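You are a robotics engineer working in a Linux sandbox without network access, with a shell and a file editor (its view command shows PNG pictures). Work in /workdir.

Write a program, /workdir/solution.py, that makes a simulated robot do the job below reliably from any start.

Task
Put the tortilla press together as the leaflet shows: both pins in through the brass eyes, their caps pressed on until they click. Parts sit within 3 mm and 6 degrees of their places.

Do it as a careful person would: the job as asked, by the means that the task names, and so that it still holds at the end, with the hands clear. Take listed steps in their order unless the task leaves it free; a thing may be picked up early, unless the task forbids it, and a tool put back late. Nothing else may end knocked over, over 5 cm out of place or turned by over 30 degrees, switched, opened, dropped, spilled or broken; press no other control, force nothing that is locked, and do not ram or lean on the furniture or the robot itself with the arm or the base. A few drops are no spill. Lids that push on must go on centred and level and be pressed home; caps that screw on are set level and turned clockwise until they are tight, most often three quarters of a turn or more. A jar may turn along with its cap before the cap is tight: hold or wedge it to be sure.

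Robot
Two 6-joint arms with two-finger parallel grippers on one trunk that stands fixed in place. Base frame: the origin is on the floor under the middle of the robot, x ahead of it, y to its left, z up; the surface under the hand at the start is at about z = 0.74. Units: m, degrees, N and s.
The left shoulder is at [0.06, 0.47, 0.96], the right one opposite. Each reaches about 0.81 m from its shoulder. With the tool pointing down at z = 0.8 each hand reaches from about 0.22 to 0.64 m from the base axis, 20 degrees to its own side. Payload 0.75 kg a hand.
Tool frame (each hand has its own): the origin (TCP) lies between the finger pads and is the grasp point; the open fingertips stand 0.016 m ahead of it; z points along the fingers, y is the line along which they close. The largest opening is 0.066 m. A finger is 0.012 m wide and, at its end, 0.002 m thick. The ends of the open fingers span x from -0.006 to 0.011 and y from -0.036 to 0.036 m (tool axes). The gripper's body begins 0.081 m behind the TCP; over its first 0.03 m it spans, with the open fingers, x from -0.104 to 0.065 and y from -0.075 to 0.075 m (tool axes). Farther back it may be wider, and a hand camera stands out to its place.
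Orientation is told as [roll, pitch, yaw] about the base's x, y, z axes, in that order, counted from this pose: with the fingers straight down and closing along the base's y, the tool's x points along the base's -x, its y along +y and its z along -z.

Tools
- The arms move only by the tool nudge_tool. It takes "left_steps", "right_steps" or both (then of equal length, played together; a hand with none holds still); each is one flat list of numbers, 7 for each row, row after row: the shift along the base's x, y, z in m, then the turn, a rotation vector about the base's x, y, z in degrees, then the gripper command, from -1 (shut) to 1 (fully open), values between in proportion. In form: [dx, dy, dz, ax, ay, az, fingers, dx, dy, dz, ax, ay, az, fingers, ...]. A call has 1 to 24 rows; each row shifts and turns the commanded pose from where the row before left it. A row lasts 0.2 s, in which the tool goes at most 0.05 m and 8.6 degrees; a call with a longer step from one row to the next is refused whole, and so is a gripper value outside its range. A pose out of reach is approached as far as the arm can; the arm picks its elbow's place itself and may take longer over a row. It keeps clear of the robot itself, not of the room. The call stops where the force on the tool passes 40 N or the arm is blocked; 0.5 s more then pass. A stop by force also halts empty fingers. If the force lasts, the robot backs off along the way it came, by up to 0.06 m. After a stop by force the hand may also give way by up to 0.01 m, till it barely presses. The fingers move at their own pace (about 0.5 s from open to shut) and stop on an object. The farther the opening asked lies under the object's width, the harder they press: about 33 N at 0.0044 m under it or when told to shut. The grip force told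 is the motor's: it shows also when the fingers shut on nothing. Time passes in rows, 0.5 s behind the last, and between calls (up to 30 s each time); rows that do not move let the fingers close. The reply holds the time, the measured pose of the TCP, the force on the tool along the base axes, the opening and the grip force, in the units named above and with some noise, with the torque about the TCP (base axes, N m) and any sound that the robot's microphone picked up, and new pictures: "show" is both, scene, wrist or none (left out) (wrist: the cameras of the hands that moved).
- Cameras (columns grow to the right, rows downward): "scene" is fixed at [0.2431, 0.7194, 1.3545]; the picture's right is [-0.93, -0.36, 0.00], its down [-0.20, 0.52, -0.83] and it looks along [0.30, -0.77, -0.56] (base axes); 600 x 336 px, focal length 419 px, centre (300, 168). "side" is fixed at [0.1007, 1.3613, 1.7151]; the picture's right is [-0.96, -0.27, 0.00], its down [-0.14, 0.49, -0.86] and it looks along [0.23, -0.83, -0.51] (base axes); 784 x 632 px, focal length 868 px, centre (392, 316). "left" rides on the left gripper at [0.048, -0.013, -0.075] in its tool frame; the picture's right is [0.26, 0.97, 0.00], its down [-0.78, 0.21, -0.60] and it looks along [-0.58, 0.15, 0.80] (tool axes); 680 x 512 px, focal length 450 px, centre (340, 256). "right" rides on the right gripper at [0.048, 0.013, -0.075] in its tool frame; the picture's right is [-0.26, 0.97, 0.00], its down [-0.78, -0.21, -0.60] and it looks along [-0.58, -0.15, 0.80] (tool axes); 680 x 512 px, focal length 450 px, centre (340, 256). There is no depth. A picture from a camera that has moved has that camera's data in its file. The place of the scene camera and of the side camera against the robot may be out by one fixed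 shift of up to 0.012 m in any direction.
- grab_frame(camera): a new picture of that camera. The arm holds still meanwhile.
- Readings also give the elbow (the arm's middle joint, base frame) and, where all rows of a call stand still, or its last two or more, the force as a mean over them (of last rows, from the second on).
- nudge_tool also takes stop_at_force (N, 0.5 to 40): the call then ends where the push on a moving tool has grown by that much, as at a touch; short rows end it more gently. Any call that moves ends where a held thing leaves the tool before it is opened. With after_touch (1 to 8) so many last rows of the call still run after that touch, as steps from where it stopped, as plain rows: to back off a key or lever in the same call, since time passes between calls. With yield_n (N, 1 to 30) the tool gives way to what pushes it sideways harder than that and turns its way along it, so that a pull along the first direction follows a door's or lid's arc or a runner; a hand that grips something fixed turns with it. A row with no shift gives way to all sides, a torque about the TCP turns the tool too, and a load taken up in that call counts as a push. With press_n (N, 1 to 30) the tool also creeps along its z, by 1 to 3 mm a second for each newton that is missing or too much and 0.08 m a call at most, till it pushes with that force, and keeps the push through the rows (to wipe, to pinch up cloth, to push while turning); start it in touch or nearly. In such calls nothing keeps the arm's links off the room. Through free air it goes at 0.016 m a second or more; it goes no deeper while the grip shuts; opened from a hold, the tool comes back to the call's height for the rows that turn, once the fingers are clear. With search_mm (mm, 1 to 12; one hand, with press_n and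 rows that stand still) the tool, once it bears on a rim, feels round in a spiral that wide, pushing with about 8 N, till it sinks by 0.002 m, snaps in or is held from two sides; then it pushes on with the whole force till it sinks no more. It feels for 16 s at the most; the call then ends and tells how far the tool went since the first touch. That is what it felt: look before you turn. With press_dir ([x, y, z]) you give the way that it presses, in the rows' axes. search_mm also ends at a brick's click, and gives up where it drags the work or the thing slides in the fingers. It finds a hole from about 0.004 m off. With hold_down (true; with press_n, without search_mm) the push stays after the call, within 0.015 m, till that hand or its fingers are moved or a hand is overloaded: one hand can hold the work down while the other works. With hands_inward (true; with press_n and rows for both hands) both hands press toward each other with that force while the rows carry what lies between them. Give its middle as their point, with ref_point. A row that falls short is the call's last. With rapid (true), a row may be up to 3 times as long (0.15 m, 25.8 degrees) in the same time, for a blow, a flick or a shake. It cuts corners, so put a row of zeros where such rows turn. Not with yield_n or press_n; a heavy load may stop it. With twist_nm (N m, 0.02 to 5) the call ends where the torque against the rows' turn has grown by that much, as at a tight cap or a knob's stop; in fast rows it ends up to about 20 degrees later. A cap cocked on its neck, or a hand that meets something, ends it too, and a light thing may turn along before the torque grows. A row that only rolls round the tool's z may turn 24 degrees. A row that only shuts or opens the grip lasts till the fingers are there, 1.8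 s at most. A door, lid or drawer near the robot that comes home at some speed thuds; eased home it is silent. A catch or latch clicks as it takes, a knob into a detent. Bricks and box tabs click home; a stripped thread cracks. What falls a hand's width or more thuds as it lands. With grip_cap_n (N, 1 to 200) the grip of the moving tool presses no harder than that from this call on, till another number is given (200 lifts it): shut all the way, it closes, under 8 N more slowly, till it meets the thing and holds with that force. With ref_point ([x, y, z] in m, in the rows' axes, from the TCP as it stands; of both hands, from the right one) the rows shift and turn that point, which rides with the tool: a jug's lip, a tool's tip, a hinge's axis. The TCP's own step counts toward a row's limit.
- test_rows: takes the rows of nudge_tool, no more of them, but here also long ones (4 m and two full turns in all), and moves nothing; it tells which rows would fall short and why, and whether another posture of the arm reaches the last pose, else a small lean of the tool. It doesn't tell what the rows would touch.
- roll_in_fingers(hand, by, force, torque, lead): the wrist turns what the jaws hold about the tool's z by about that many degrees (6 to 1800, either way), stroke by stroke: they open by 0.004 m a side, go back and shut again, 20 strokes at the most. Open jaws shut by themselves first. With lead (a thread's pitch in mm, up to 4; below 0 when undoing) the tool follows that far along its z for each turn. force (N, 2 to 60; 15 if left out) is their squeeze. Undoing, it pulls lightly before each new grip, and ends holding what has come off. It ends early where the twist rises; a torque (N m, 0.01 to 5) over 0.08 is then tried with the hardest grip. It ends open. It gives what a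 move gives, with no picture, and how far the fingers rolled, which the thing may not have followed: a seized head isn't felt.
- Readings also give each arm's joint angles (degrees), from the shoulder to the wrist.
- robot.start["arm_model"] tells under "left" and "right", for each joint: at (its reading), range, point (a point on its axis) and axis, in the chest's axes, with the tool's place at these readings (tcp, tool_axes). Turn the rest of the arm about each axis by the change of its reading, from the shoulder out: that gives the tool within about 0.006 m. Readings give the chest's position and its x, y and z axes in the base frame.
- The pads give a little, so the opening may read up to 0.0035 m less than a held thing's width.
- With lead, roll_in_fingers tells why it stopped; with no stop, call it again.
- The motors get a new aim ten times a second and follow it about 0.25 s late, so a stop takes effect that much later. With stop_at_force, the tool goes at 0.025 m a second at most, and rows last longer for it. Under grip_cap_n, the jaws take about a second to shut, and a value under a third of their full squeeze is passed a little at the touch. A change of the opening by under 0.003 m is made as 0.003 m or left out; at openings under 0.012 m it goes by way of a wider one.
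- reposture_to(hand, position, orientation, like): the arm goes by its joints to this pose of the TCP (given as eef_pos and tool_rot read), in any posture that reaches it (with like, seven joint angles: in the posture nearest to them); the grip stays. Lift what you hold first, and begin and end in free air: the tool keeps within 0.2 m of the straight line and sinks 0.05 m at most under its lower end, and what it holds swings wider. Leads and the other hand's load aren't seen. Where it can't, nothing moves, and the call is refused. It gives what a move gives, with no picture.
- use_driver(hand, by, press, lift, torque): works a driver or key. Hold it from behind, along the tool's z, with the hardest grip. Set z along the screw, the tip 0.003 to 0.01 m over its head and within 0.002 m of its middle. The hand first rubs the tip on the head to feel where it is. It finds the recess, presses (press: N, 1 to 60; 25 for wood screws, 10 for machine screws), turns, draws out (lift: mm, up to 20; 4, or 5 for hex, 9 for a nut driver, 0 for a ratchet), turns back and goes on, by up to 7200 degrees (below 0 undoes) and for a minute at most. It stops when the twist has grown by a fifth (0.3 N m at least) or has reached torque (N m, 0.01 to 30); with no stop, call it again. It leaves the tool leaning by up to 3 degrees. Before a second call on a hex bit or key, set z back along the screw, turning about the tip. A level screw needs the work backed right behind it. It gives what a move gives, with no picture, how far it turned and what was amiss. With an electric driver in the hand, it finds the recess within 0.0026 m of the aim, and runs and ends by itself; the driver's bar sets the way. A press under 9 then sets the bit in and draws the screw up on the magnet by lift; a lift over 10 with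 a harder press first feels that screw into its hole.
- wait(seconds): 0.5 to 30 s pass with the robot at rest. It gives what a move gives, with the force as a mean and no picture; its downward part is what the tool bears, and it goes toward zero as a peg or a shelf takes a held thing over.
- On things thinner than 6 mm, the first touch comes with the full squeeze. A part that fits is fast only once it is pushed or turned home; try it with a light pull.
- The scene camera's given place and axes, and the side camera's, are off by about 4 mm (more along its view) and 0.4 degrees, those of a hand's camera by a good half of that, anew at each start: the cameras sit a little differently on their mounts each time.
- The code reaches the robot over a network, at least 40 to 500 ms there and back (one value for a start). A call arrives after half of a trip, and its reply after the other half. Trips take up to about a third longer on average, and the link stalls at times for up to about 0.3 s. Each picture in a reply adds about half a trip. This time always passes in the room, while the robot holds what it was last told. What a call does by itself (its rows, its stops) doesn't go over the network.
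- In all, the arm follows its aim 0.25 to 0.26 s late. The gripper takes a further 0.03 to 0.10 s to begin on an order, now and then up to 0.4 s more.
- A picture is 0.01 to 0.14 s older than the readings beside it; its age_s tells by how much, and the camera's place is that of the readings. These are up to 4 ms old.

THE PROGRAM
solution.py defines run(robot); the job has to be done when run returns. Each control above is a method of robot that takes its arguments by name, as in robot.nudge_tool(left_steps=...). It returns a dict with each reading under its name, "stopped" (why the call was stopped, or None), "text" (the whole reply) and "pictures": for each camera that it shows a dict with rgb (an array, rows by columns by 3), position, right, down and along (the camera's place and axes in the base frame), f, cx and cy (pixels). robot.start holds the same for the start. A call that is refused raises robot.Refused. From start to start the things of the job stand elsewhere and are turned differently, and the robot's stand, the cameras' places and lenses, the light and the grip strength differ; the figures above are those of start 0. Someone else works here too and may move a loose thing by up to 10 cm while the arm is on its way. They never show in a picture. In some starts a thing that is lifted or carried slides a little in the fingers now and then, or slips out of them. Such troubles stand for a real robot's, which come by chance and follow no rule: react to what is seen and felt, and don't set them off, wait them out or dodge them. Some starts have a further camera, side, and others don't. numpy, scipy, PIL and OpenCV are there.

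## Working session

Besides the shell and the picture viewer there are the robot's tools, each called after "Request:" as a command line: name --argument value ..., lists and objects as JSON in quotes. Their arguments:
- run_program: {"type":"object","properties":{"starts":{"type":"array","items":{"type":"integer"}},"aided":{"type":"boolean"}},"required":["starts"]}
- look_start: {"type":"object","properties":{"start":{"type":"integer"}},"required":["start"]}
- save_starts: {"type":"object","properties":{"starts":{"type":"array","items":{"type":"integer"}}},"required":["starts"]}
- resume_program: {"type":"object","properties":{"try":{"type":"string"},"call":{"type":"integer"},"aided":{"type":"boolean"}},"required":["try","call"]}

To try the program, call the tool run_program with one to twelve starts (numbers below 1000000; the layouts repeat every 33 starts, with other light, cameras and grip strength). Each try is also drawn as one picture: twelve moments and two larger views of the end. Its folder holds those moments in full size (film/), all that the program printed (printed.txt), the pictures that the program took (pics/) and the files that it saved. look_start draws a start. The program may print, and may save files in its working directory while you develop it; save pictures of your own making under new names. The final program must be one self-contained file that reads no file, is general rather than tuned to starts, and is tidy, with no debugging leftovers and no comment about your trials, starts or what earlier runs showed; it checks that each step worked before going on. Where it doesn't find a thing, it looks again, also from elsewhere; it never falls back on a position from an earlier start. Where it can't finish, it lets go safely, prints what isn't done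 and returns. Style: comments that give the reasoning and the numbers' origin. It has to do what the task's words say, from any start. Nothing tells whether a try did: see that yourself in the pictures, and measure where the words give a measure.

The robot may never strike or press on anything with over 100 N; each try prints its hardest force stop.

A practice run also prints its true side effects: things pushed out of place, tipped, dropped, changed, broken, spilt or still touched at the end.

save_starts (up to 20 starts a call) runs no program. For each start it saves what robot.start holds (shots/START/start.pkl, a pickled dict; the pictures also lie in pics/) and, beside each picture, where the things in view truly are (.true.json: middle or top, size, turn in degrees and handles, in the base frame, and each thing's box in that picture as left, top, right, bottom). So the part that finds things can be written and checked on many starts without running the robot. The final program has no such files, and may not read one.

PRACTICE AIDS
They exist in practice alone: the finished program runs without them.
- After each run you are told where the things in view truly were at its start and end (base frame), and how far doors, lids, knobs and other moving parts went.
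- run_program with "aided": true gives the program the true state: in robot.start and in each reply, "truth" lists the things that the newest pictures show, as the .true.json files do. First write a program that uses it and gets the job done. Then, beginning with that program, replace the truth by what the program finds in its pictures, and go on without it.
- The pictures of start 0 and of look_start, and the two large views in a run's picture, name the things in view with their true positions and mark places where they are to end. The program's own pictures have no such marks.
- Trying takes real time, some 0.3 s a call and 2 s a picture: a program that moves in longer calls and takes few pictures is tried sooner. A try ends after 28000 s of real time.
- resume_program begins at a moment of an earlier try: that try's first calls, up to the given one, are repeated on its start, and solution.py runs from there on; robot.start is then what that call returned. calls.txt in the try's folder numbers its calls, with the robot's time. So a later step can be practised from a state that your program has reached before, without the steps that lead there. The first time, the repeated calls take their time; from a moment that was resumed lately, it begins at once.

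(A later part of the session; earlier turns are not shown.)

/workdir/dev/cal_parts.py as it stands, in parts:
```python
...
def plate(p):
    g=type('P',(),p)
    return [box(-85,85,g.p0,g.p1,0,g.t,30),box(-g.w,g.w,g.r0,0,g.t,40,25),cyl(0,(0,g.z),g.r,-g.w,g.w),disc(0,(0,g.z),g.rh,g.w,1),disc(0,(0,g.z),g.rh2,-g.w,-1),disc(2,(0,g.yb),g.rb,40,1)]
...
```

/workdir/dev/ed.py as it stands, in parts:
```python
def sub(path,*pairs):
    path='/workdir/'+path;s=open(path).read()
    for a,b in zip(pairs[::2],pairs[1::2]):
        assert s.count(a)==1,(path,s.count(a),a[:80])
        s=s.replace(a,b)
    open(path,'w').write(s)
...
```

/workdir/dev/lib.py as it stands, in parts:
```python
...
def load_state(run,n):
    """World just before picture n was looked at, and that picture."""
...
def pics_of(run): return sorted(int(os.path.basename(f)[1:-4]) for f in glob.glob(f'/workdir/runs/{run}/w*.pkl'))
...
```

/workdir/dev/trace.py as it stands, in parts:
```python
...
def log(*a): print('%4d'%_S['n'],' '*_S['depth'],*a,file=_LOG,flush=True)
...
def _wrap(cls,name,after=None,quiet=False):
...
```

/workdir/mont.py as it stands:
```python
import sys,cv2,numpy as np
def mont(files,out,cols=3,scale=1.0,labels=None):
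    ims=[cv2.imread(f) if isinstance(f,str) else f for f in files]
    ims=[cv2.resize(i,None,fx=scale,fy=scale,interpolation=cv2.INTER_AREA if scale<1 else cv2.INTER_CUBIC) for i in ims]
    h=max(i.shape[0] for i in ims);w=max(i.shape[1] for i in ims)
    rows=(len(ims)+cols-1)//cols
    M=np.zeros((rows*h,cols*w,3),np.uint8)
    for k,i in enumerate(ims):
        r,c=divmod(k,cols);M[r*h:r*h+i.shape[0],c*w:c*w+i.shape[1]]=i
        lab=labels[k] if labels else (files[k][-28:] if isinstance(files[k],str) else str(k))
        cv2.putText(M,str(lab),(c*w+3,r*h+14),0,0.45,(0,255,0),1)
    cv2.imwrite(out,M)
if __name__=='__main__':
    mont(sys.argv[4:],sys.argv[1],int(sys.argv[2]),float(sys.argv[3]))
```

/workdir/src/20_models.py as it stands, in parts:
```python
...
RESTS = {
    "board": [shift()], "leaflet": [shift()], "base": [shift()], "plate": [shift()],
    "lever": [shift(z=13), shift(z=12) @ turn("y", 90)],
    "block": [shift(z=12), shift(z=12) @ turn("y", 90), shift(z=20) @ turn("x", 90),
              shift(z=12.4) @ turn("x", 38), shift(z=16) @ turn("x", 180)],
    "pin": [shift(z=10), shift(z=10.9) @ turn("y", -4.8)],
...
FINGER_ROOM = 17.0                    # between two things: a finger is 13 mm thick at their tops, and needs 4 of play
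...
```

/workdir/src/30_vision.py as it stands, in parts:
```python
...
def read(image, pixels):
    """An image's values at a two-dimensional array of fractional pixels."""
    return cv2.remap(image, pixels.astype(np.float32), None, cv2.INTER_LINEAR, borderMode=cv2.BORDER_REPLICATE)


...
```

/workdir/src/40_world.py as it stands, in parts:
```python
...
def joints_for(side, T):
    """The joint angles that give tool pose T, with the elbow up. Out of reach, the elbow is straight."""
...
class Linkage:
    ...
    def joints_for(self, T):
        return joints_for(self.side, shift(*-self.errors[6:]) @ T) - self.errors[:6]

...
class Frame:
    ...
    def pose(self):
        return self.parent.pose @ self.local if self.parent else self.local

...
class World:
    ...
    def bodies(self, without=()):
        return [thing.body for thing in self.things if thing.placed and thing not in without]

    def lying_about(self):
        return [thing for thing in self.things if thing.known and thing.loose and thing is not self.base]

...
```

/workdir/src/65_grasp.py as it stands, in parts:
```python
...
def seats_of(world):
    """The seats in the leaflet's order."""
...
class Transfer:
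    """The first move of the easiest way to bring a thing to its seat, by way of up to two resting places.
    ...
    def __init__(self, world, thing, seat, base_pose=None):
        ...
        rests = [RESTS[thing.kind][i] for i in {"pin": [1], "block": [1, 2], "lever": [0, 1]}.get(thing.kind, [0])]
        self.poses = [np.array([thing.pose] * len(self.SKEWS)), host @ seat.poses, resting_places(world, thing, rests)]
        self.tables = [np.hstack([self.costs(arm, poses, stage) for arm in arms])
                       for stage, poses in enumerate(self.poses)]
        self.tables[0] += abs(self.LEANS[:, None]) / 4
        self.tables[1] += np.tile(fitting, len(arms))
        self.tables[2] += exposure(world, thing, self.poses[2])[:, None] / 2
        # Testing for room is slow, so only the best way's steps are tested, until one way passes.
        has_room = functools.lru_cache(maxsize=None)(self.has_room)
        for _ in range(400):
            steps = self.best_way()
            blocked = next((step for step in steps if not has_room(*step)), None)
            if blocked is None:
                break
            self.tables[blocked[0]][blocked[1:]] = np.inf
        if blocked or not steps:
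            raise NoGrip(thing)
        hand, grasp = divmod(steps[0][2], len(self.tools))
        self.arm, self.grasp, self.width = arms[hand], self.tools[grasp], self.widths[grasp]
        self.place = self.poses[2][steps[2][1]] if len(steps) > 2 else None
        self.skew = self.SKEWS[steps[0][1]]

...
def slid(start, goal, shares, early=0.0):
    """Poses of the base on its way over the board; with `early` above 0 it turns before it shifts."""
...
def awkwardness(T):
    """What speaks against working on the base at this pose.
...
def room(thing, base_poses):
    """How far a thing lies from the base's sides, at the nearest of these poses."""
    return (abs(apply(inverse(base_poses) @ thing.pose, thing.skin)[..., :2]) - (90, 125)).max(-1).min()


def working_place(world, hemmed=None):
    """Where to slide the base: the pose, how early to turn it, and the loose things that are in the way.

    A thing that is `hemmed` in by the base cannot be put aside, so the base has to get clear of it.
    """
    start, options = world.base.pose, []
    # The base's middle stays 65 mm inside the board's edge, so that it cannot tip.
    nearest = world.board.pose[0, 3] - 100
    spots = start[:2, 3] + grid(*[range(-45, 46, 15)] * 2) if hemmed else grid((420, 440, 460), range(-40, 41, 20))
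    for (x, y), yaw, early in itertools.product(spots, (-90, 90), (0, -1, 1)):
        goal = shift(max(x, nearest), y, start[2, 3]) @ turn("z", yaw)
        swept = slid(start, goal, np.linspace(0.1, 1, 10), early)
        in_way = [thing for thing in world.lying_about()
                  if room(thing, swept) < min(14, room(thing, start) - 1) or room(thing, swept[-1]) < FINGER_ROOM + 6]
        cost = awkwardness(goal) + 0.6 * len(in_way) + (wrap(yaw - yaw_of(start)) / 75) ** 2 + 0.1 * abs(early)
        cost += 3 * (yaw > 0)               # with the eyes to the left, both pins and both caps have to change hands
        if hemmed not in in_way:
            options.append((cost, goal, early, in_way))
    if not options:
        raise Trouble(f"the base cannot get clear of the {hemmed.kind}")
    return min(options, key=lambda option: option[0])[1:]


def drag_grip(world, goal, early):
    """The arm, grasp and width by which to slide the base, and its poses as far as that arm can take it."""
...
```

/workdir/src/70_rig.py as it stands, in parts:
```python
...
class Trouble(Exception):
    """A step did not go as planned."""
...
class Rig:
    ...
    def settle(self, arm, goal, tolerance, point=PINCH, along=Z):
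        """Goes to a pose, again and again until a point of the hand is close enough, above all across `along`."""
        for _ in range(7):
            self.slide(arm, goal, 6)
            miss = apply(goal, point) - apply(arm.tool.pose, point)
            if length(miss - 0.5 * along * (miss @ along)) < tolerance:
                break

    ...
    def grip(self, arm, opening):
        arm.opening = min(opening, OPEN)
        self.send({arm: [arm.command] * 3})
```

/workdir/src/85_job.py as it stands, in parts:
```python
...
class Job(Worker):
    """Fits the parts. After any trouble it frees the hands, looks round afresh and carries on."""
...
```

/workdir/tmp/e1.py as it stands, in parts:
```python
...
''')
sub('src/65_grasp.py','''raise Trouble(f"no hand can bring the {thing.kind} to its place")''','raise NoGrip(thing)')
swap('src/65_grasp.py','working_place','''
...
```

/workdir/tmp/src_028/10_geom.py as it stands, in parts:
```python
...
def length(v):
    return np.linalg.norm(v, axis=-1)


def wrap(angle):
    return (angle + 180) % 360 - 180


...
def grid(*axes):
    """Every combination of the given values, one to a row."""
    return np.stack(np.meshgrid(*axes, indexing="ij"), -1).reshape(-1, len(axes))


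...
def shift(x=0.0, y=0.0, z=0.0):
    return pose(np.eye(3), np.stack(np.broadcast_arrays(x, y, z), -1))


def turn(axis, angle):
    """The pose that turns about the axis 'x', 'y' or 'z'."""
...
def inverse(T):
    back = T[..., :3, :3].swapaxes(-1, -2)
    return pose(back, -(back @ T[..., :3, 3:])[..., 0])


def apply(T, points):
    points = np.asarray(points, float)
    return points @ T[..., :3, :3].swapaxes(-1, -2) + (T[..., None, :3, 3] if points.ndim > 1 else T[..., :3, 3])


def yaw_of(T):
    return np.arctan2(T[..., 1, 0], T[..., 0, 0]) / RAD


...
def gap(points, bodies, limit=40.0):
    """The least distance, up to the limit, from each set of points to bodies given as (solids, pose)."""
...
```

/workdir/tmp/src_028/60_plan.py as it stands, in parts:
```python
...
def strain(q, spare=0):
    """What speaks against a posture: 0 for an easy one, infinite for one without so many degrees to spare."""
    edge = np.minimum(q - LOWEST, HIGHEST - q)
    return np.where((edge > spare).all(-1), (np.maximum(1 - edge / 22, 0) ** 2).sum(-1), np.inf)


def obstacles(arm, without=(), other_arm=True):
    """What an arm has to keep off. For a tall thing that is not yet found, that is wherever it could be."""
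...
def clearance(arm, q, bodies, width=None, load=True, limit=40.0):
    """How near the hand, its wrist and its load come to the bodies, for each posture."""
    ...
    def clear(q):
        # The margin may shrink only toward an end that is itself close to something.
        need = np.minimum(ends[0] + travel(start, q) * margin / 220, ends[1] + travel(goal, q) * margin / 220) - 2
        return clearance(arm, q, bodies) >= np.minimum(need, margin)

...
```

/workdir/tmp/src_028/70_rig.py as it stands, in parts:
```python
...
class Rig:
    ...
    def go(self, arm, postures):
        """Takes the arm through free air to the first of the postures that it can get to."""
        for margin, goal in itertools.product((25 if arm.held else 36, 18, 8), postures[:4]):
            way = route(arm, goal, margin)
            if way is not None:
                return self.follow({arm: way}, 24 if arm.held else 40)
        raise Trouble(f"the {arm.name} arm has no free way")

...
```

```bash
cd /workdir && cat > dev/t_hem.py <<'EOF'
exec(open('/workdir/dev/lib.py').read())
ST={210:(157,218,266,324,383,443),219:(141,202,263,342,408,470),216:(76,139,201,253,336,405)}
seed=int(sys.argv[1]);rng=np.random.default_rng(seed);t0=time.time()
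while time.time()-t0<float(sys.argv[2]):
    s=int(rng.choice(list(ST)));k=int(rng.choice([0,1,2,3,3,4,4,5]));run=f'027_start{s}'
    w,_=load_state(run,min(n for n in pics_of(run) if n>=ST[s][k]));seats=seats_of(w);seat=seats[k+1]
    t=[x for x in seat.things if x.loose][0];b=w.base
    others=[o for o in w.lying_about() if o is not t]
    nb=b if rng.random()<.7 or not others else others[rng.integers(len(others))]
    for _ in range(3000):
        rest=RESTS[t.kind][{'pin':1,'block':int(rng.choice([1,2,3])),'lever':int(rng.integers(2)),'cap':int(rng.choice([0,0,1]))}[t.kind]]
        yaw=yaw_of(nb.pose)+rng.choice([0,90,180,270])+rng.normal(0,6)
        c=apply(nb.pose,nb.middle)[:2]+rng.uniform(-170,170,2)
        T=shift(*c,w.board.pose[2,3]+12)@turn('z',yaw)@shift(*-apply(rest,t.middle)[:2])@rest
        sk=apply(T,t.skin)
        if abs(apply(inverse(w.board.pose)@T,t.middle)[1])<160 and 0<gap(sk,[nb.body])<5 and gap(sk,w.bodies([t,w.board]))>0: break
    else: continue
    t.local=T;msg=f'{s} {seat.name:10s} by {nb.kind:5s} at {apply(inverse(b.pose)@T,t.middle).round()} yaw {wrap(yaw-yaw_of(b.pose)):4.0f}: '
    try: Transfer(w,t,seat);print(msg+'free',flush=True);continue
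    except NoGrip: pass
    try:
        if abs(room(t,b.pose))<FINGER_ROOM:
            c0=time.process_time();goal,early,in_way=working_place(w,t);msg+=f'goal {(goal-b.pose)[:2,3].round()} awk {awkwardness(goal):.1f} way {[x.kind for x in in_way]} cpu {time.process_time()-c0:.1f} '
            w.reserved=[(b.solids[:1],T) for T in slid(b.pose,goal,np.linspace(0,1,7),early)]
            for x in reversed(in_way): x.local=Transfer(w,x,next(q for q in seats if x in q.things),goal).place
            w.reserved=[]
            a,G,wd,poses=drag_grip(w,goal,early);msg+=f'grip {a.name} {G[:3,3].round()} n{len(poses)} ';b.local=goal
        else:
            close=[o for o in others if gap(sk,[o.body])<FINGER_ROOM]
            w.reserved=[(t.solids,T) for T in shift(*grid((-15,15),(-15,15)).T)@t.pose]
            for x in reversed(close): x.local=Transfer(w,x,next(q for q in seats if x in q.things),b.pose).place
            w.reserved=[];msg+=f'aside {[x.kind for x in close]} '
        Transfer(w,t,seat);print(msg+'FREED',flush=True)
    except Trouble as e: print(msg+'FAILS',e,flush=True)
EOF
(OMP_NUM_THREADS=1 python3 dev/t_hem.py 1 420 > tmp/h1.txt 2>&1 & OMP_NUM_THREADS=1 python3 dev/t_hem.py 2 420 > tmp/h2.txt 2>&1; wait); cat tmp/h1.txt tmp/h2.txt | grep -c ': free'; cat tmp/h1.txt tmp/h2.txt | grep -v ': free' | sort -k2,3
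```

```text
315
210 hinge cap  by base  at [ 23. 136.   8.] yaw  -87: FAILS the base cannot get clear of the cap
210 hinge cap  by base  at [ 25. 137.   8.] yaw  177: FAILS the base cannot get clear of the cap
210 hinge cap  by base  at [ 94. 137.   8.] yaw -170: goal [-8. 45.] awk 2.4 way [] cpu 0.2 grip right [  29. -104.   89.] n13 FAILS no hand can bring the cap to its place
210 hinge cap  by base  at [-19. 137.   8.] yaw   90: FAILS the base cannot get clear of the cap
210 hinge cap  by base  at [-22. 139.   8.] yaw   98: FAILS the base cannot get clear of the cap
210 hinge cap  by base  at [-28. 140.   8.] yaw   88: FAILS the base cannot get clear of the cap
210 hinge cap  by base  at [105.   4.  11.] yaw    6: goal [-8. 30.] awk 1.3 way [] cpu 0.3 grip right [  29. -104.   89.] n13 FREED
216 hinge cap  by base  at [ -43. -140.   12.] yaw -173: goal [ 30. -15.] awk 1.4 way [] cpu 0.2 grip left [ -27. -104.   91.] n13 FREED
216 hinge cap  by base  at [102.  93.  10.] yaw   97: goal [-45.  30.] awk 3.8 way [] cpu 0.3 grip left [  26. -104.   91.] n13 FAILS no hand can bring the cap to its place
219 hinge cap  by base  at [ 48. 136.   9.] yaw   -3: goal [-45.   0.] awk 0.0 way [] cpu 0.2 grip right [  27. -104.   91.] n13 FREED
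219 hinge cap  by base  at [ 95. 137.   9.] yaw   -1: goal [-45.   0.] awk 0.0 way [] cpu 0.3 grip right [  27. -104.   91.] n13 FREED
219 hinge cap  by lever at [ 499. -161.    5.] yaw   90: aside ['lever'] FREED
219 hinge cap  by lever at [ 503. -161.    5.] yaw -179: aside ['lever'] FAILS no hand can bring the cap to its place
210 hinge pin  by base  at [ 93. 135.   6.] yaw  172: FAILS the base cannot get clear of the pin
210 hinge pin  by base  at [-110.  -47.    8.] yaw   82: goal [ -7. -30.] awk 0.6 way [] cpu 0.3 grip right [  28. -104.   90.] n13 FREED
210 hinge pin  by base  at [104.  27.   8.] yaw  -93: goal [-7. 30.] awk 1.4 way [] cpu 0.3 grip right [  29. -104.   89.] n13 FREED
210 hinge pin  by base  at [114. 152.   6.] yaw -101: goal [-7. 30.] awk 1.4 way [] cpu 0.2 grip right [  29. -104.   89.] n13 FREED
216 hinge pin  by base  at [-106.  -75.    9.] yaw  -83: goal [-45. -45.] awk 0.0 way ['lever'] cpu 0.3 grip right [ -24. -104.   93.] n13 FREED
216 hinge pin  by base  at [-109.   55.    8.] yaw  -82: goal [-45. -45.] awk 0.0 way ['lever'] cpu 0.3 grip right [ -24. -104.   93.] n13 FREED
216 hinge pin  by base  at [-111.  -47.    9.] yaw   82: goal [-45. -45.] awk 0.0 way ['lever'] cpu 0.2 grip right [ -24. -104.   93.] n13 FREED
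216 hinge pin  by lever at [ 101. -170.   10.] yaw    4: aside ['lever'] FREED
219 hinge pin  by base  at [-126.  137.    8.] yaw    1: goal [-45.   0.] awk 0.0 way [] cpu 0.3 grip right [  27. -104.   91.] n13 FREED
210 lever      by base  at [ 37. 142.  10.] yaw   88: FAILS the base cannot get clear of the lever
210 lever      by base  at [-105.   78.   12.] yaw  179: goal [ -9. -30.] awk 0.5 way [] cpu 0.1 grip right [  29. -104.   86.] n13 FREED
210 lever      by base  at [-25. 149.  10.] yaw   86: FAILS the base cannot get clear of the lever
210 lever      by base  at [-28. 154.  10.] yaw   82: FAILS the base cannot get clear of the lever
219 lever      by base  at [-107.  -41.   13.] yaw  180: goal [ 30. -30.] awk 1.0 way [] cpu 0.1 grip left [ -28. -104.   90.] n13 FREED
219 lever      by base  at [-16. 148.  13.] yaw   97: goal [-45.   0.] awk 0.0 way [] cpu 0.2 grip right [  27. -104.   91.] n13 FREED
219 lever      by base  at [-34. 145.  13.] yaw   96: goal [-45.   0.] awk 0.0 way [] cpu 0.2 grip right [  27. -104.   91.] n13 FREED
219 lever      by base  at [108.  45.  11.] yaw   -2: goal [-45.  30.] awk 0.8 way [] cpu 0.2 grip right [  28. -104.   90.] n13 FREED
219 lever      by base  at [108. -74.  12.] yaw    1: goal [-45.  30.] awk 0.8 way [] cpu 0.2 grip right [  28. -104.   90.] n13 FREED
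219 lever      by base  at [109. -22.  12.] yaw   -3: goal [-45.  30.] awk 0.8 way [] cpu 0.2 grip right [  28. -104.   90.] n13 FREED
210 lever cap  by base  at [ -6. 141.   8.] yaw  175: FAILS the base cannot get clear of the cap
210 lever cap  by base  at [ 39. 137.   8.] yaw -170: FAILS the base cannot get clear of the cap
210 lever cap  by base  at [ 50. 140.   8.] yaw    9: FAILS the base cannot get clear of the cap
210 lever cap  by base  at [-22. 135.   8.] yaw   -2: FAILS the base cannot get clear of the cap
210 lever cap  by base  at [-36. 138.   8.] yaw   97: FAILS the base cannot get clear of the cap
210 lever cap  by base  at [-38. 138.   8.] yaw  -94: FAILS the base cannot get clear of the cap
210 lever cap  by base  at [-45. 139.   8.] yaw  -83: FAILS the base cannot get clear of the cap
210 lever cap  by base  at [-54. 140.   8.] yaw   88: FAILS the base cannot get clear of the cap
210 lever cap  by base  at [103. -50.  12.] yaw -177: goal [-10.  30.] awk 1.4 way [] cpu 0.1 grip left [ -20. -104.   94.] n13 FREED
210 lever cap  by base  at [105.   3.  11.] yaw  178: goal [-10.  30.] awk 1.4 way [] cpu 0.0 grip left [ -20. -104.   94.] n13 FAILS no hand can bring the cap to its place
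210 lever cap  by base  at [105.  44.  10.] yaw  -87: goal [-10.  30.] awk 1.4 way [] cpu 0.1 grip left [ -20. -104.   94.] n13 FAILS no hand can bring the cap to its place
210 lever cap  by base  at [105. 108.   9.] yaw    7: goal [-10.  30.] awk 1.4 way [] cpu 0.1 grip left [ -20. -104.   94.] n13 FAILS no hand can bring the cap to its place
210 lever cap  by base  at [105. 132.   8.] yaw  171: goal [-10.  30.] awk 1.4 way [] cpu 0.1 grip left [ -20. -104.   94.] n13 FAILS no hand can bring the cap to its place
216 lever cap  by base  at [ -55. -139.   11.] yaw -168: goal [ 30. -45.] awk 1.0 way [] cpu 0.0 grip right [  20. -104.   94.] n13 FREED
216 lever cap  by base  at [ 100. -132.   11.] yaw -176: goal [ 30. -45.] awk 1.0 way [] cpu 0.1 grip right [  20. -104.   94.] n13 FAILS no hand can bring the cap to its place
216 lever cap  by base  at [100. 130.  10.] yaw -100: goal [-45. -45.] awk 0.0 way [] cpu 0.1 FAILS no hand can get at the base
216 lever cap  by base  at [101.  24.  10.] yaw   -1: goal [-45.  30.] awk 4.0 way [] cpu 0.1 grip left [ -27. -104.   91.] n13 FREED
216 lever cap  by base  at [102. -40.  10.] yaw  177: goal [-45.  30.] awk 4.0 way [] cpu 0.1 grip left [ -27. -104.   91.] n13 FREED
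216 lever cap  by base  at [104.  23.  10.] yaw   99: goal [-45.  30.] awk 4.0 way [] cpu 0.0 grip left [ -27. -104.   91.] n13 FREED
216 lever cap  by base  at [104.  38.  10.] yaw  178: goal [-45.  30.] awk 4.0 way [] cpu 0.0 grip left [ -27. -104.   91.] n13 FREED
216 lever cap  by base  at [106. -48.  10.] yaw  103: goal [-45.  30.] awk 4.0 way [] cpu 0.0 grip left [ -27. -104.   91.] n13 FREED
219 lever cap  by base  at [ 103. -125.    8.] yaw   98: goal [-45.  15.] awk 0.2 way [] cpu 0.1 grip right [ -26. -104.   91.] n13 FREED
219 lever cap  by base  at [ 32. 139.   9.] yaw -165: goal [-45.   0.] awk 0.0 way [] cpu 0.1 grip left [ -20. -104.   94.] n13 FAILS no hand can bring the cap to its place
219 lever cap  by base  at [ 39. 140.   9.] yaw   -8: goal [-45.   0.] awk 0.0 way [] cpu 0.0 grip left [ -20. -104.   94.] n13 FAILS no hand can bring the cap to its place
219 lever cap  by base  at [ 43. 138.   9.] yaw   88: goal [-45.   0.] awk 0.0 way [] cpu 0.1 grip left [ -20. -104.   94.] n13 FAILS no hand can bring the cap to its place
219 lever cap  by base  at [-11. 135.   9.] yaw  177: goal [-45.   0.] awk 0.0 way [] cpu 0.1 grip left [ -20. -104.   94.] n13 FREED
219 lever cap  by base  at [102. -68.   8.] yaw   84: goal [-45.  15.] awk 0.2 way [] cpu 0.0 grip right [ -26. -104.   91.] n13 FREED
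219 lever cap  by base  at [102. -93.   8.] yaw  -81: goal [-45.  15.] awk 0.2 way [] cpu 0.1 grip right [ -26. -104.   91.] n13 FAILS no hand can bring the cap to its place
219 lever cap  by base  at [103. -39.   8.] yaw   -3: goal [-45.  30.] awk 0.8 way [] cpu 0.1 grip left [ -27. -104.   91.] n13 FAILS no hand can bring the cap to its place
219 lever cap  by base  at [105. -97.   8.] yaw -175: goal [-45.  15.] awk 0.2 way [] cpu 0.1 grip right [ -26. -104.   91.] n13 FREED
210 lever pin  by base  at [ 20. 136.   6.] yaw  176: FAILS the base cannot get clear of the pin
210 lever pin  by base  at [-102.   45.    7.] yaw  -91: goal [ -9. -30.] awk 0.5 way [] cpu 0.1 grip right [  28. -104.   90.] n13 FREED
210 lever pin  by base  at [-109.  -22.    9.] yaw  -81: goal [ -9. -30.] awk 0.5 way [] cpu 0.1 grip right [  28. -104.   90.] n13 FREED
210 lever pin  by base  at [101.  58.   8.] yaw  -89: goal [-9. 30.] awk 1.5 way [] cpu 0.1 grip left [ -20. -104.   94.] n13 FREED
210 lever pin  by base  at [104.   4.   9.] yaw   89: goal [-9. 30.] awk 1.5 way [] cpu 0.1 grip left [ -20. -104.   94.] n13 FREED
210 lever pin  by base  at [114. 104.   7.] yaw -102: goal [-9. 30.] awk 1.5 way [] cpu 0.1 grip left [ -20. -104.   94.] n13 FREED
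210 lever pin  by cap   at [-281.    9.    7.] yaw  179: aside ['cap'] FREED
216 lever pin  by base  at [ 102. -154.    9.] yaw   93: goal [45.  0.] awk 3.2 way [] cpu 0.1 grip left [ -27. -104.   91.] n13 FREED
216 lever pin  by base  at [-100.  108.    8.] yaw  -93: goal [-45. -45.] awk 0.0 way [] cpu 0.1 grip right [  20. -104.   94.] n13 FREED
216 lever pin  by base  at [-100.  126.    8.] yaw  -92: goal [-45. -45.] awk 0.0 way [] cpu 0.1 grip right [  20. -104.   94.] n13 FREED
216 lever pin  by base  at [101.  50.   8.] yaw  -89: goal [-45.  30.] awk 4.0 way [] cpu 0.1 grip left [ -27. -104.   91.] n13 FREED
216 lever pin  by base  at [103.  47.   8.] yaw  -84: goal [-45.  30.] awk 4.0 way [] cpu 0.1 grip left [ -27. -104.   91.] n13 FREED
216 lever pin  by base  at [104. -58.   8.] yaw  -91: goal [-45.  30.] awk 4.0 way [] cpu 0.1 grip left [ -27. -104.   91.] n13 FREED
216 lever pin  by base  at [105.  46.   8.] yaw  -93: goal [-45.  30.] awk 4.0 way [] cpu 0.1 grip left [ -27. -104.   91.] n13 FREED
216 lever pin  by base  at [106.   7.   8.] yaw  -91: goal [-45.  30.] awk 4.0 way [] cpu 0.1 grip left [ -27. -104.   91.] n13 FREED
216 lever pin  by base  at [99. 19.  8.] yaw   88: goal [-45.  30.] awk 4.0 way [] cpu 0.1 grip left [ -27. -104.   91.] n13 FREED
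219 lever pin  by base  at [-101.  -14.    8.] yaw  -99: goal [-45. -30.] awk 0.7 way [] cpu 0.1 grip right [  27. -104.   91.] n13 FREED
219 lever pin  by base  at [-106.   63.    8.] yaw  -88: goal [-45. -30.] awk 0.7 way [] cpu 0.1 grip right [  27. -104.   91.] n13 FREED
219 lever pin  by base  at [-106.  -91.    8.] yaw  -87: goal [ 30. -30.] awk 1.1 way [] cpu 0.1 grip right [  18. -104.   93.] n13 FREED
219 lever pin  by base  at [-108.  -46.    8.] yaw  -85: goal [-45. -30.] awk 0.7 way [] cpu 0.1 grip right [  27. -104.   91.] n13 FREED
219 lever pin  by base  at [-25. 139.   8.] yaw  178: goal [-45.   0.] awk 0.0 way [] cpu 0.1 grip left [ -20. -104.   94.] n13 FREED
219 lever pin  by base  at [101.  81.   6.] yaw  -92: goal [-45.  30.] awk 0.8 way [] cpu 0.1 grip left [ -20. -104.   94.] n13 FREED
219 lever pin  by base  at [103. -50.   6.] yaw   91: goal [-45.  30.] awk 0.8 way [] cpu 0.1 grip left [ -20. -104.   94.] n13 FREED
219 lever pin  by base  at [99. 70.  6.] yaw  -85: goal [-45.  30.] awk 0.8 way [] cpu 0.1 grip left [ -20. -104.   94.] n13 FREED
210 wear block by base  at [ 57. 142.  10.] yaw  -90: FAILS the base cannot get clear of the block
216 wear block by base  at [107.  49.  14.] yaw    5: goal [-45.  30.] awk 3.9 way [] cpu 0.2 grip left [  26. -104.   91.] n13 FREED
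219 wear block by base  at [ 48. 144.  12.] yaw  -92: goal [-45.   0.] awk 0.0 way [] cpu 0.2 grip right [  27. -104.   91.] n13 FREED
```

```bash
cd /workdir && cat > dev/t_drag.py <<'EOF'
exec(open('/workdir/dev/lib.py').read())
for f in ['runs/020_start72/trace.txt']+sorted(glob.glob('runs/02[47]*/trace.txt')):
    run=f.split('/')[1];L=open(f,errors='ignore').read().split('\n');ns=pics_of(run)
    if not ns: continue
    out=[]
    for i,l in enumerate(L):
        if l.split()[1:2]!=['drag']: continue
        n0=int(l.split()[0]);a=[n for n in ns if n<=n0][-1];b=[n for n in ns if n>n0]
        try: w0,_=load_state(run,a);w1,_=load_state(run,b[1])
        except Exception as e: out.append(repr(e)[:30]);continue
        arm=w0.arms[l.split()[2]=='right'];g=(inverse(w0.base.pose)@arm.tool.pose)[1,3]
        p=lambda T:'(%.0f,%.0f,%.0f)'%(*T[:2,3],yaw_of(T))
        if not out: out.append(p(w0.base.pose)+' goal '+p(working_place(w0)[0]))
        out.append(('L' if g>0 else 'T')+arm.name[0]+('p' if w0.plate.parent else '')+p(w1.base.pose))
    if out: print(run,*out)
EOF
OMP_NUM_THREADS=1 python3 dev/t_drag.py; cat src/50_arm.py | sed -n 1,140p
```

```text
020_start72 (441,47,90) goal (440,20,90) Ll(424,27,94) Llp(436,27,105) Llp(433,23,104) Llp(432,25,103) Llp(432,23,103) Llp(430,24,102)
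024_start167 (498,-91,14) goal (420,0,-90) Tr(418,3,-85)
024_start169 (510,-25,-1) goal (440,0,-90) Tr(412,36,-81) Ll(425,20,-89)
024_start171 (445,46,90) goal (440,20,90) Ll(421,24,94)
024_start173 (480,34,-86) goal (420,0,-90) Tr(421,-3,-90)
024_start174 (575,36,-74) goal (455,20,-90) Tl(455,3,-90)
024_start175 (479,-89,-90) goal (420,-20,-90) Tr(428,-4,-92)
024_start176 (553,-138,92) goal (454,-20,90) Lr(458,-26,78) Tr(461,-4,89)
024_start178 (489,-88,-79) goal (420,0,-90) Tr(416,1,-90)
024_start187 (488,13,-0) goal (451,-20,-90) Tr(425,46,-61) Ll(453,-17,-90)
024_start191 (477,-41,-89) goal (420,-20,-90) Tr(430,-9,-92)
024_start194 (484,-41,-87) goal (420,0,-90) Tr(414,0,-90)
027_start210 (555,61,-90) goal (430,0,-90) Tl(437,8,-87)
027_start211 (490,-91,-79) goal (420,0,-90) Tr(426,-9,-93)
027_start212 (493,32,90) goal (420,0,90) Ll(422,7,94)
027_start213 (501,19,21) goal (420,20,-90) Tr(415,13,-80) Ll(426,4,-88)
027_start214 (490,61,-91) goal (420,20,-90) Tl(429,6,-88)
027_start215 (535,13,-90) goal (420,0,-90) Tl(419,2,-90)
027_start218 (519,61,-90) goal (420,0,-90) Tl(413,-2,-90)
027_start219 (486,-88,-94) goal (420,-20,-90) Lr(406,2,-84)
027_start232 (526,8,-91) goal (420,20,-90) Tl(419,20,-90)
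027_start240 (573,38,-74) goal (453,20,-90) Tl(454,3,-89)
# -------------------------------------------------------------------------------------- arms

FLEX = spread_of(0.9, 0.2)              # what the joints' zeros leave unexplained of the tool's pose
# How the joints follow their commands, in degrees: what they sag, what they trail when they move, and
# what they give for each N m of load.
SAG = np.array([0, 0.9, 0.6, -0.1, 0.1, 0])
FRICTION = np.array([0.28, 0.62, 0.42, 0.1, 0.1, 0.22])
GIVE = np.array([0.7, 0.22, 0.35, 0.8, 0.42, 2.4])


def camera_pose(data):
    u, _, v = np.linalg.svd(np.c_[data["right"], data["down"], data["along"]])
    return pose(u @ v, np.multiply(data["position"], 1000))


class Arm:
    """One arm: where it is, what it holds, and how far its soft joints rest from their command."""

    def __init__(self, world, name, reply):
        self.world, self.name = world, name
        self.side = 1 if name == "right" else -1
        self.linkage = Linkage(world, self.side)
        self.tool = Frame(world, self.linkage, shift(), FLEX)
        mount = inverse(self.tool_reading(reply)) @ camera_pose(reply["pictures"][name])
        self.camera = Camera(world, name, self.tool, mount, spread_of(2.5, 0.3))
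        self.read(reply)
        self.command, self.lean, self.opening, self.held = self.joints, np.zeros(6), OPEN, None
        # A joint that has just moved rests at its command + sag - friction * its direction.
        self.lag = np.c_[SAG, FRICTION]
        self.lag_covariance = np.tile(np.diag([0.5, 0.08]) ** 2, (6, 1, 1))
        world.arms.append(self)

    def tool_reading(self, reply):
        R = Rotation.from_euler("xyz", reply[self.name + "_tool_rot"], degrees=True).as_matrix()
        return pose(R * (-1, 1, -1), np.multiply(reply[self.name + "_eef_pos"], 1000))

    def read(self, reply):
        self.width = 1000 * reply[self.name + "_gripper_width"]
        self.force = np.array(reply.get(self.name + "_mean force", reply[self.name + "_ft_force"]))
        # The tool's place is told more finely than the joints' angles are.
        joints = joints_for(self.side, self.tool_reading(reply))
        # What the links give under load changes with the posture.
        kept = np.exp(-length(joints - self.joints) / 60)
        self.tool.local = twist_pose(kept * twist_of(self.tool.local))
        self.world.recast(self.tool.rows, kept * self.tool.own_slopes())
        self.tool.loosen(FLEX * np.sqrt(1 - kept ** 2))
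        self.linkage.set(joints)

    @property
    def joints(self):
        return self.linkage.joints

    @property
    def fingers(self):
        return fingers(round(2 * max(self.width, 0)) / 2)

    @property
    def other(self):
        return next(arm for arm in self.world.arms if arm is not self)

    def joints_for(self, T):
        return self.linkage.joints_for(T @ inverse(self.tool.local))

    def line_to(self, goals):
        """Postures along the straight way to a tool pose, or to the first of several that has such a way."""
        for goal in np.reshape(goals, (-1, 4, 4)):
            shares = np.linspace(0, 1, int(length(difference(goal, self.tool.pose)) / 15) + 2)[1:]
            way = self.joints_for(np.array([between(self.tool.pose, goal, share) for share in shares]))
            if np.isfinite(strain(way, -8)).all() and abs(np.diff([self.joints, *way], axis=0)).max() < 40:
                return way
        raise Trouble(f"the {self.name} arm cannot go straight on")

    def bodies(self):
        return [(self.fingers + PALM, self.tool.pose), (FOREARM, self.linkage.fore), (UPPER_ARM, self.linkage.upper)]

    def see_fingers(self, picture):
        """The fingers' outline tells how the camera sits on the hand."""
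        T, H = self.tool.seen_from(self.camera)
        fit = Fit(picture, self.fingers[:2], T, H @ self.world.covariance @ H.T, [])
        if fit.quality > GOOD_FIT:
            self.world.absorb(self.tool, fit)

    def commands_for(self, path, push):
        """Commands that lead the joints along a path and build up the force `push` at the fingertips.

        A joint that need not move keeps its command.
        """
        J = (adjoint(shift(*-PINCH)) @ self.linkage.jacobian())[:3] / RAD / 1000
        leans = np.linspace(self.lean, GIVE * (push @ self.linkage.pose[:3, :3] @ J), len(path) + 1)
        commands, command, at = [], self.command - self.lean, self.joints
        self.heading = np.zeros(6)
        for q, self.lean in zip(path, leans[1:]):
            moving = abs(q - at) > 0.03
            self.heading = np.where(moving, np.sign(q - at), self.heading)
            command = np.where(moving, q - self.lag[:, 0] + self.lag[:, 1] * self.heading, command)
            at = np.where(moving, q, at)
            commands.append(command + self.lean)
        return commands

    def learn_lag(self, before):
        """One small Kalman filter for each joint's sag and friction, fed after a move through free air."""
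        travel = min(length(self.joints - before), 60)
        for j, P in enumerate(self.lag_covariance):
            P += np.diag([0.04 + 0.01 * travel, 0.01 + 0.001 * travel]) ** 2
            if self.heading[j]:
                h = np.array([1, -self.heading[j]])
                gain = P @ h / (h @ P @ h + 0.15 ** 2)
                self.lag[j] += gain * (self.joints[j] - self.command[j] - h @ self.lag[j])
                P -= np.outer(gain, h @ P)
```

```bash
cd /workdir && cat > tmp/e2.py <<'EOF'
import sys; sys.path.insert(0,'/workdir/dev')
from ed import *
sub('src/65_grasp.py','''    spots = start[:2, 3] + grid(*[range(-45, 46, 15)] * 2) if hemmed else grid((420, 440, 460), range(-40, 41, 20))
''','''    spots = grid((420, 440, 460), range(-40, 41, 20))
    if hemmed:
        spots = start[:2, 3] + sorted(grid(range(-30, 46, 15), range(-135, 136, 15)), key=length)
''')
sub('dev/t_hem.py',"""T=shift(*c,w.board.pose[2,3]+12)@turn('z',yaw)@""","""T=w.board.pose@shift(*apply(inverse(w.board.pose),np.r_[c,752])[:2],12)@turn('z',yaw-yaw_of(w.board.pose))@""")
EOF
python3 tmp/e2.py; (OMP_NUM_THREADS=1 python3 dev/t_hem.py 3 330 > tmp/h1.txt 2>&1 & OMP_NUM_THREADS=1 python3 dev/t_hem.py 4 330 > tmp/h2.txt 2>&1; wait); cat tmp/h1.txt tmp/h2.txt | grep -c ': free';cat tmp/h1.txt tmp/h2.txt | grep -c 'FREED'; cat tmp/h1.txt tmp/h2.txt | grep -v -E ': free|FREED' | sort -k2,3 | sed 's/no hand can bring the/NOGRIP/; s/ to its place//'
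cat > dev/x_hem.py <<'EOF'

_H={}
def _hem_present(job,arm,seat,poses,_present=Job.present):
    t,b=arm.held,job.world.base
    if 'rng' not in _H: _H['rng']=np.random.default_rng(int(abs(sum(job.robot.start['pictures']['scene']['position']))*1e7)%99991)
    if seat.name in HEM and seat.name not in _H:
        _H[seat.name]=1;r=_H['rng'];side=np.sign(b.pose[1,0])*-arm.side
        half={'lever':12,'pin':10,'cap':10,'block':12}[t.kind]
        rest=RESTS[t.kind][0]
        for _ in range(400):
            y=r.uniform(-35,35) if t.kind=='lever' else r.uniform(-70,70)
            T=b.pose@shift(side*(91+half),y,33)@turn('z',(0 if t.kind in('lever','block') else 90)+180*r.integers(2))@shift(*-apply(rest,t.middle)[:2])@rest@(turn('y',90*r.integers(4)) if t.kind in('lever','block') else turn('x',45*r.integers(8)))
            tool=T@inverse(t.local);q=arm.joints_for(tool)
            if abs(tool[2,1])<.3 and tool[2,2]<-.4 and np.isfinite(strain(q,3)) and clearance(arm,q,obstacles(arm),arm.width+7,False)>0: break
        else: log('NO FORCED DROP');return _present(job,arm,seat,poses)
        job.go(arm,[arm.joints_for(shift(z=30)@tool)]);job.settle(arm,tool,1);job.grip(arm,arm.width+7);job.grip(arm,0)
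        log('FORCED DROP',t.kind,apply(inverse(b.pose)@t.pose,t.middle),'w',arm.width)
        raise Trouble('forced drop of the '+t.kind)
    return _present(job,arm,seat,poses)
Job.present=_hem_present
_wrap(Job,'inspect',lambda j,r,t:t is j.world.base and log('BASE',t.pose[:2,3],'%.1f'%yaw_of(t.pose),[(o.kind,round(room(o,t.pose))) for o in j.world.lying_about()]),True)
HEM=('lever','lever pin','lever cap')
EOF
python3 dev/build.py dev/trace.py dev/x_hem.py dev/x_1.py
```

```text
206
68
210 hinge cap  by base  at [ -7. 139.   7.] yaw   93: goal [  -8. -120.] awk 10.6 way ['pin'] cpu 0.3 FAILS NOGRIP pin
210 hinge cap  by base  at [ 95. 131.   7.] yaw   87: goal [-8. 45.] awk 2.4 way [] cpu 0.3 grip right [  29. -104.   89.] n13 FAILS NOGRIP cap
210 hinge cap  by base  at [-23. 137.   8.] yaw  -93: goal [  -8. -105.] awk 8.0 way ['pin'] cpu 0.4 FAILS NOGRIP pin
219 hinge cap  by base  at [ 79. 137.   8.] yaw   88: goal [-15.   0.] awk 0.0 way [] cpu 0.4 grip right [  28. -104.   90.] n13 FAILS NOGRIP cap
219 hinge cap  by lever at [ 266. -110.    9.] yaw   88: aside ['lever'] FAILS NOGRIP cap
219 hinge cap  by pin   at [366. -39.   8.] yaw  -13: FAILS NOGRIP pin
210 lever      by base  at [ 24. 142.  10.] yaw   92: FAILS the base cannot get clear of the lever
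210 lever      by base  at [ 28. 141.  10.] yaw  -91: FAILS the base cannot get clear of the lever
210 lever      by base  at [ 63. 140.  10.] yaw  -91: FAILS the base cannot get clear of the lever
210 lever      by base  at [-34. 145.  11.] yaw  -93: FAILS the base cannot get clear of the lever
210 lever cap  by base  at [ 87. 137.   7.] yaw    3: goal [-10.  45.] awk 2.6 way [] cpu 0.2 grip left [ -20. -104.   94.] n13 FAILS NOGRIP cap
210 lever cap  by base  at [102. -67.  12.] yaw  -90: goal [-10.  30.] awk 1.4 way [] cpu 0.1 grip left [ -20. -104.   94.] n13 FAILS NOGRIP cap
210 lever cap  by base  at [103.  15.  10.] yaw -179: goal [-10.  30.] awk 1.4 way [] cpu 0.1 grip left [ -20. -104.   94.] n13 FAILS NOGRIP cap
210 lever cap  by base  at [104. -18.  11.] yaw   75: goal [-10.  30.] awk 1.4 way [] cpu 0.1 grip left [ -20. -104.   94.] n13 FAILS NOGRIP cap
219 lever cap  by base  at [ 102. -114.    8.] yaw    3: goal [ 0. 15.] awk 0.2 way [] cpu 0.1 grip left [ -28. -104.   90.] n13 FAILS NOGRIP cap
219 lever cap  by base  at [ 82. 136.   8.] yaw   85: goal [-15.   0.] awk 0.0 way [] cpu 0.1 grip left [ -20. -104.   94.] n13 FAILS NOGRIP cap
219 lever cap  by base  at [103.  -1.   8.] yaw  -95: goal [ 0. 30.] awk 0.8 way [] cpu 0.1 grip left [ -20. -104.   94.] n13 FAILS NOGRIP cap
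219 lever cap  by base  at [105.  71.   8.] yaw  -91: goal [ 0. 30.] awk 0.8 way [] cpu 0.1 grip left [ -20. -104.   94.] n13 FAILS NOGRIP cap
210 wear block by lever at [-137.  254.    9.] yaw  -11: aside ['lever'] FAILS NOGRIP block
```

```bash
cd /workdir && cat > dev/t_hem2.py <<'EOF'
exec(open('/workdir/dev/lib.py').read())
_h=Transfer.has_room;C=collections.Counter()
def h(s,st,r,c):
    x=_h(s,st,r,c);C[st,bool(x)]+=1;return x
Transfer.has_room=h
for s,n,k,at,yaw,d in((219,470,6,(103,-1),-95,(0,1)),(210,443,6,(103,15),-179,(0,1)),(219,470,6,(102,-114),3,(0,1)),(219,202,2,(79,137),88,(-1,0)),(219,202,2,(266,-110),88,(0,0))):
  for dist in (0,30,45,60,80):
    run=f'027_start{s}';w,_=load_state(run,min(m for m in pics_of(run) if m>=n));seat=seats_of(w)[k];b=w.base
    t=[x for x in seat.things if x.loose][0];c=apply(inverse(w.board.pose)@b.pose,(*at,0))
    t.local=w.board.pose@shift(*c[:2],12)@turn('z',yaw+yaw_of(b.pose)-yaw_of(w.board.pose))@RESTS['cap'][0]
    b.local=shift(*np.multiply(d,dist))@b.local;C.clear();t0=time.process_time()
    try: m=Transfer(w,t,seat);r='ok '+str(m.place is None)
    except NoGrip: r='FAIL'
    print(s,at,yaw,dist,round(room(t,b.pose)),r,dict(C),'%.1f s'%(time.process_time()-t0),t.pose[:3,3].round())
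    if d==(0,0): break
EOF
OMP_NUM_THREADS=1 python3 dev/t_hem2.py
```

```text
219 (103, -1) -95 0 2 FAIL {(0, False): 39, (0, True): 13, (1, True): 3, (2, False): 361, (2, True): 51} 5.4 s [ 418. -102.  762.]
219 (103, -1) -95 30 32 FAIL {(0, True): 24, (1, True): 2, (2, False): 390, (2, True): 72, (0, False): 10} 5.9 s [ 418. -102.  762.]
219 (103, -1) -95 45 47 FAIL {(0, True): 27, (1, True): 2, (2, False): 396, (2, True): 71, (0, False): 4} 5.2 s [ 418. -102.  762.]
219 (103, -1) -95 60 62 ok False {(0, True): 28, (1, True): 2, (2, False): 352, (2, True): 78, (0, False): 3} 4.8 s [ 418. -102.  762.]
219 (103, -1) -95 80 82 ok False {(0, True): 18, (1, True): 1, (2, False): 80, (2, True): 44} 2.9 s [ 418. -102.  762.]
210 (103, 15) -179 0 3 FAIL {(0, True): 13, (1, True): 2, (2, False): 392, (0, False): 8, (2, True): 8} 5.5 s [462. -93. 760.]
210 (103, 15) -179 30 33 FAIL {(0, True): 17, (1, True): 3, (2, False): 396, (0, False): 4, (2, True): 16} 5.9 s [462. -93. 760.]
210 (103, 15) -179 45 48 FAIL {(0, True): 18, (1, True): 3, (2, False): 394, (0, False): 6, (2, True): 24} 6.7 s [462. -93. 760.]
210 (103, 15) -179 60 63 ok False {(0, True): 15, (1, True): 3, (2, False): 282, (0, False): 4, (2, True): 22} 4.2 s [462. -93. 760.]
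210 (103, 15) -179 80 83 ok False {(0, True): 12, (1, True): 2, (2, False): 98, (0, False): 4, (2, True): 8} 2.5 s [462. -93. 760.]
219 (102, -114) 3 0 2 ok False {(0, False): 49, (0, True): 11, (1, True): 2, (2, True): 45, (2, False): 325} 5.0 s [ 306. -113.  762.]
219 (102, -114) 3 30 31 FAIL {(0, False): 40, (0, True): 18, (1, True): 2, (2, False): 360, (2, True): 68} 5.1 s [ 306. -113.  762.]
219 (102, -114) 3 45 46 FAIL {(0, False): 28, (0, True): 25, (1, True): 2, (2, False): 372, (2, True): 80} 5.3 s [ 306. -113.  762.]
219 (102, -114) 3 60 61 ok False {(0, False): 24, (0, True): 22, (1, True): 2, (2, False): 223, (2, True): 69} 3.7 s [ 306. -113.  762.]
219 (102, -114) 3 80 81 ok True {(0, True): 1, (1, True): 1} 1.3 s [ 306. -113.  762.]
219 (79, 137) 88 0 2 ok False {(0, False): 70, (0, True): 1, (1, True): 2, (2, True): 33, (2, False): 47} 2.1 s [551. -63. 761.]
219 (79, 137) 88 30 32 ok False {(0, False): 11, (0, True): 3, (1, True): 2, (2, False): 187, (2, True): 47} 2.9 s [551. -63. 761.]
219 (79, 137) 88 45 46 ok False {(0, False): 12, (0, True): 2, (1, True): 3, (2, False): 131, (2, True): 31} 2.4 s [551. -63. 761.]
219 (79, 137) 88 60 61 ok False {(0, False): 12, (0, True): 3, (1, True): 3, (2, False): 125, (2, True): 31} 2.2 s [551. -63. 761.]
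219 (79, 137) 88 80 81 ok False {(0, False): 6, (0, True): 1, (1, True): 1, (2, False): 31, (2, True): 10} 1.4 s [551. -63. 761.]
219 (266, -110) 88 0 166 ok False {(0, False): 5, (0, True): 1, (1, True): 1, (2, True): 2} 0.9 s [ 325. -276.  763.]
```

```bash
cd /workdir && cat > tmp/e3.py <<'EOF'
import sys; sys.path.insert(0,'/workdir/dev')
from ed import *
sub('src/65_grasp.py','''        has_room = functools.lru_cache(maxsize=None)(self.has_room)
        for _ in range(400):
''','''        has_room = functools.lru_cache(maxsize=None)(self.has_room)
        spots = apply(self.poses[2], thing.middle)
        for _ in range(1000):
''','''            self.tables[blocked[0]][blocked[1:]] = np.inf
''','''            stage, row, column = blocked
            self.tables[stage][row, column] = np.inf
            if stage == 2:
                self.tables[2][length(spots - spots[row]) < 30] += 0.02     # places close by may be cramped too
''')
EOF
python3 tmp/e3.py; sed -i 's/for dist in (0,30,45,60,80)/for dist in (0,30,60)/' dev/t_hem2.py; OMP_NUM_THREADS=1 python3 dev/t_hem2.py; (OMP_NUM_THREADS=1 python3 dev/t_hem.py 3 330 > tmp/h1.txt 2>&1 & OMP_NUM_THREADS=1 python3 dev/t_hem.py 4 330 > tmp/h2.txt 2>&1; wait); cat tmp/h1.txt tmp/h2.txt | grep -c ': free';cat tmp/h1.txt tmp/h2.txt | grep -c 'FREED'; cat tmp/h1.txt tmp/h2.txt | grep -v -E ': free|FREED' | sort -k2,3 | sed 's/no hand can bring the/NOGRIP/; s/ to its place//'
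```

```text
219 (103, -1) -95 0 2 ok False {(0, False): 87, (0, True): 13, (1, True): 5, (2, False): 729, (2, True): 212} 12.1 s [ 418. -102.  762.]
219 (103, -1) -95 30 32 ok False {(0, True): 17, (1, True): 2, (2, False): 83, (0, False): 16, (2, True): 33} 2.3 s [ 418. -102.  762.]
219 (103, -1) -95 60 62 ok False {(0, True): 13, (1, True): 1, (2, False): 38, (2, True): 23, (0, False): 1} 1.4 s [ 418. -102.  762.]
210 (103, 15) -179 0 3 FAIL {(0, True): 13, (1, True): 5, (2, False): 958, (0, False): 42, (2, True): 206} 13.9 s [462. -93. 760.]
210 (103, 15) -179 30 33 ok False {(0, True): 20, (1, True): 4, (2, False): 290, (0, False): 12, (2, True): 31} 4.6 s [462. -93. 760.]
210 (103, 15) -179 60 63 ok False {(0, True): 12, (1, True): 2, (2, False): 52, (0, False): 6, (2, True): 13} 2.0 s [462. -93. 760.]
219 (102, -114) 3 0 2 ok False {(0, False): 48, (0, True): 11, (1, True): 3, (2, True): 35, (2, False): 142} 3.0 s [ 306. -113.  762.]
219 (102, -114) 3 30 31 ok False {(0, False): 37, (0, True): 14, (1, True): 2, (2, False): 88, (2, True): 31} 2.5 s [ 306. -113.  762.]
219 (102, -114) 3 60 61 ok False {(0, False): 17, (0, True): 11, (1, True): 1, (2, False): 20, (2, True): 12} 1.5 s [ 306. -113.  762.]
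219 (79, 137) 88 0 2 ok False {(0, False): 72, (0, True): 1, (1, True): 3, (2, True): 47, (2, False): 61} 2.4 s [551. -63. 761.]
219 (79, 137) 88 30 32 ok False {(0, False): 11, (0, True): 5, (1, True): 2, (2, False): 79, (2, True): 20} 1.9 s [551. -63. 761.]
219 (79, 137) 88 60 61 ok False {(0, False): 12, (0, True): 3, (1, True): 3, (2, False): 65, (2, True): 14} 1.7 s [551. -63. 761.]
219 (266, -110) 88 0 166 ok False {(0, False): 5, (0, True): 1, (1, True): 1, (2, True): 2} 1.0 s [ 325. -276.  763.]
192
60
210 hinge cap  by base  at [ 95. 131.   7.] yaw   87: goal [-8. 45.] awk 2.4 way [] cpu 0.4 grip right [  29. -104.   89.] n13 FAILS NOGRIP cap
210 lever      by base  at [ 24. 142.  10.] yaw   92: FAILS the base cannot get clear of the lever
210 lever      by base  at [ 28. 141.  10.] yaw  -91: FAILS the base cannot get clear of the lever
210 lever      by base  at [ 63. 140.  10.] yaw  -91: FAILS the base cannot get clear of the lever
210 lever      by base  at [-34. 145.  11.] yaw  -93: FAILS the base cannot get clear of the lever
210 wear block by lever at [-137.  254.    9.] yaw  -11: aside ['lever'] FAILS NOGRIP block
```

```bash
cd /workdir && cat > tmp/e4.py <<'EOF'
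import sys; sys.path.insert(0,'/workdir/dev')
from ed import *
sub('src/65_grasp.py','''        if hemmed not in in_way:
''','''        if hemmed:
            cost -= min(room(hemmed, goal), 2 * FINGER_ROOM) / 6        # the soft arm may leave the base short
        if hemmed not in in_way:
''')
EOF
python3 tmp/e4.py; python3 dev/build.py dev/trace.py dev/x_hem.py dev/x_1.py
```

```text
(no output)
```

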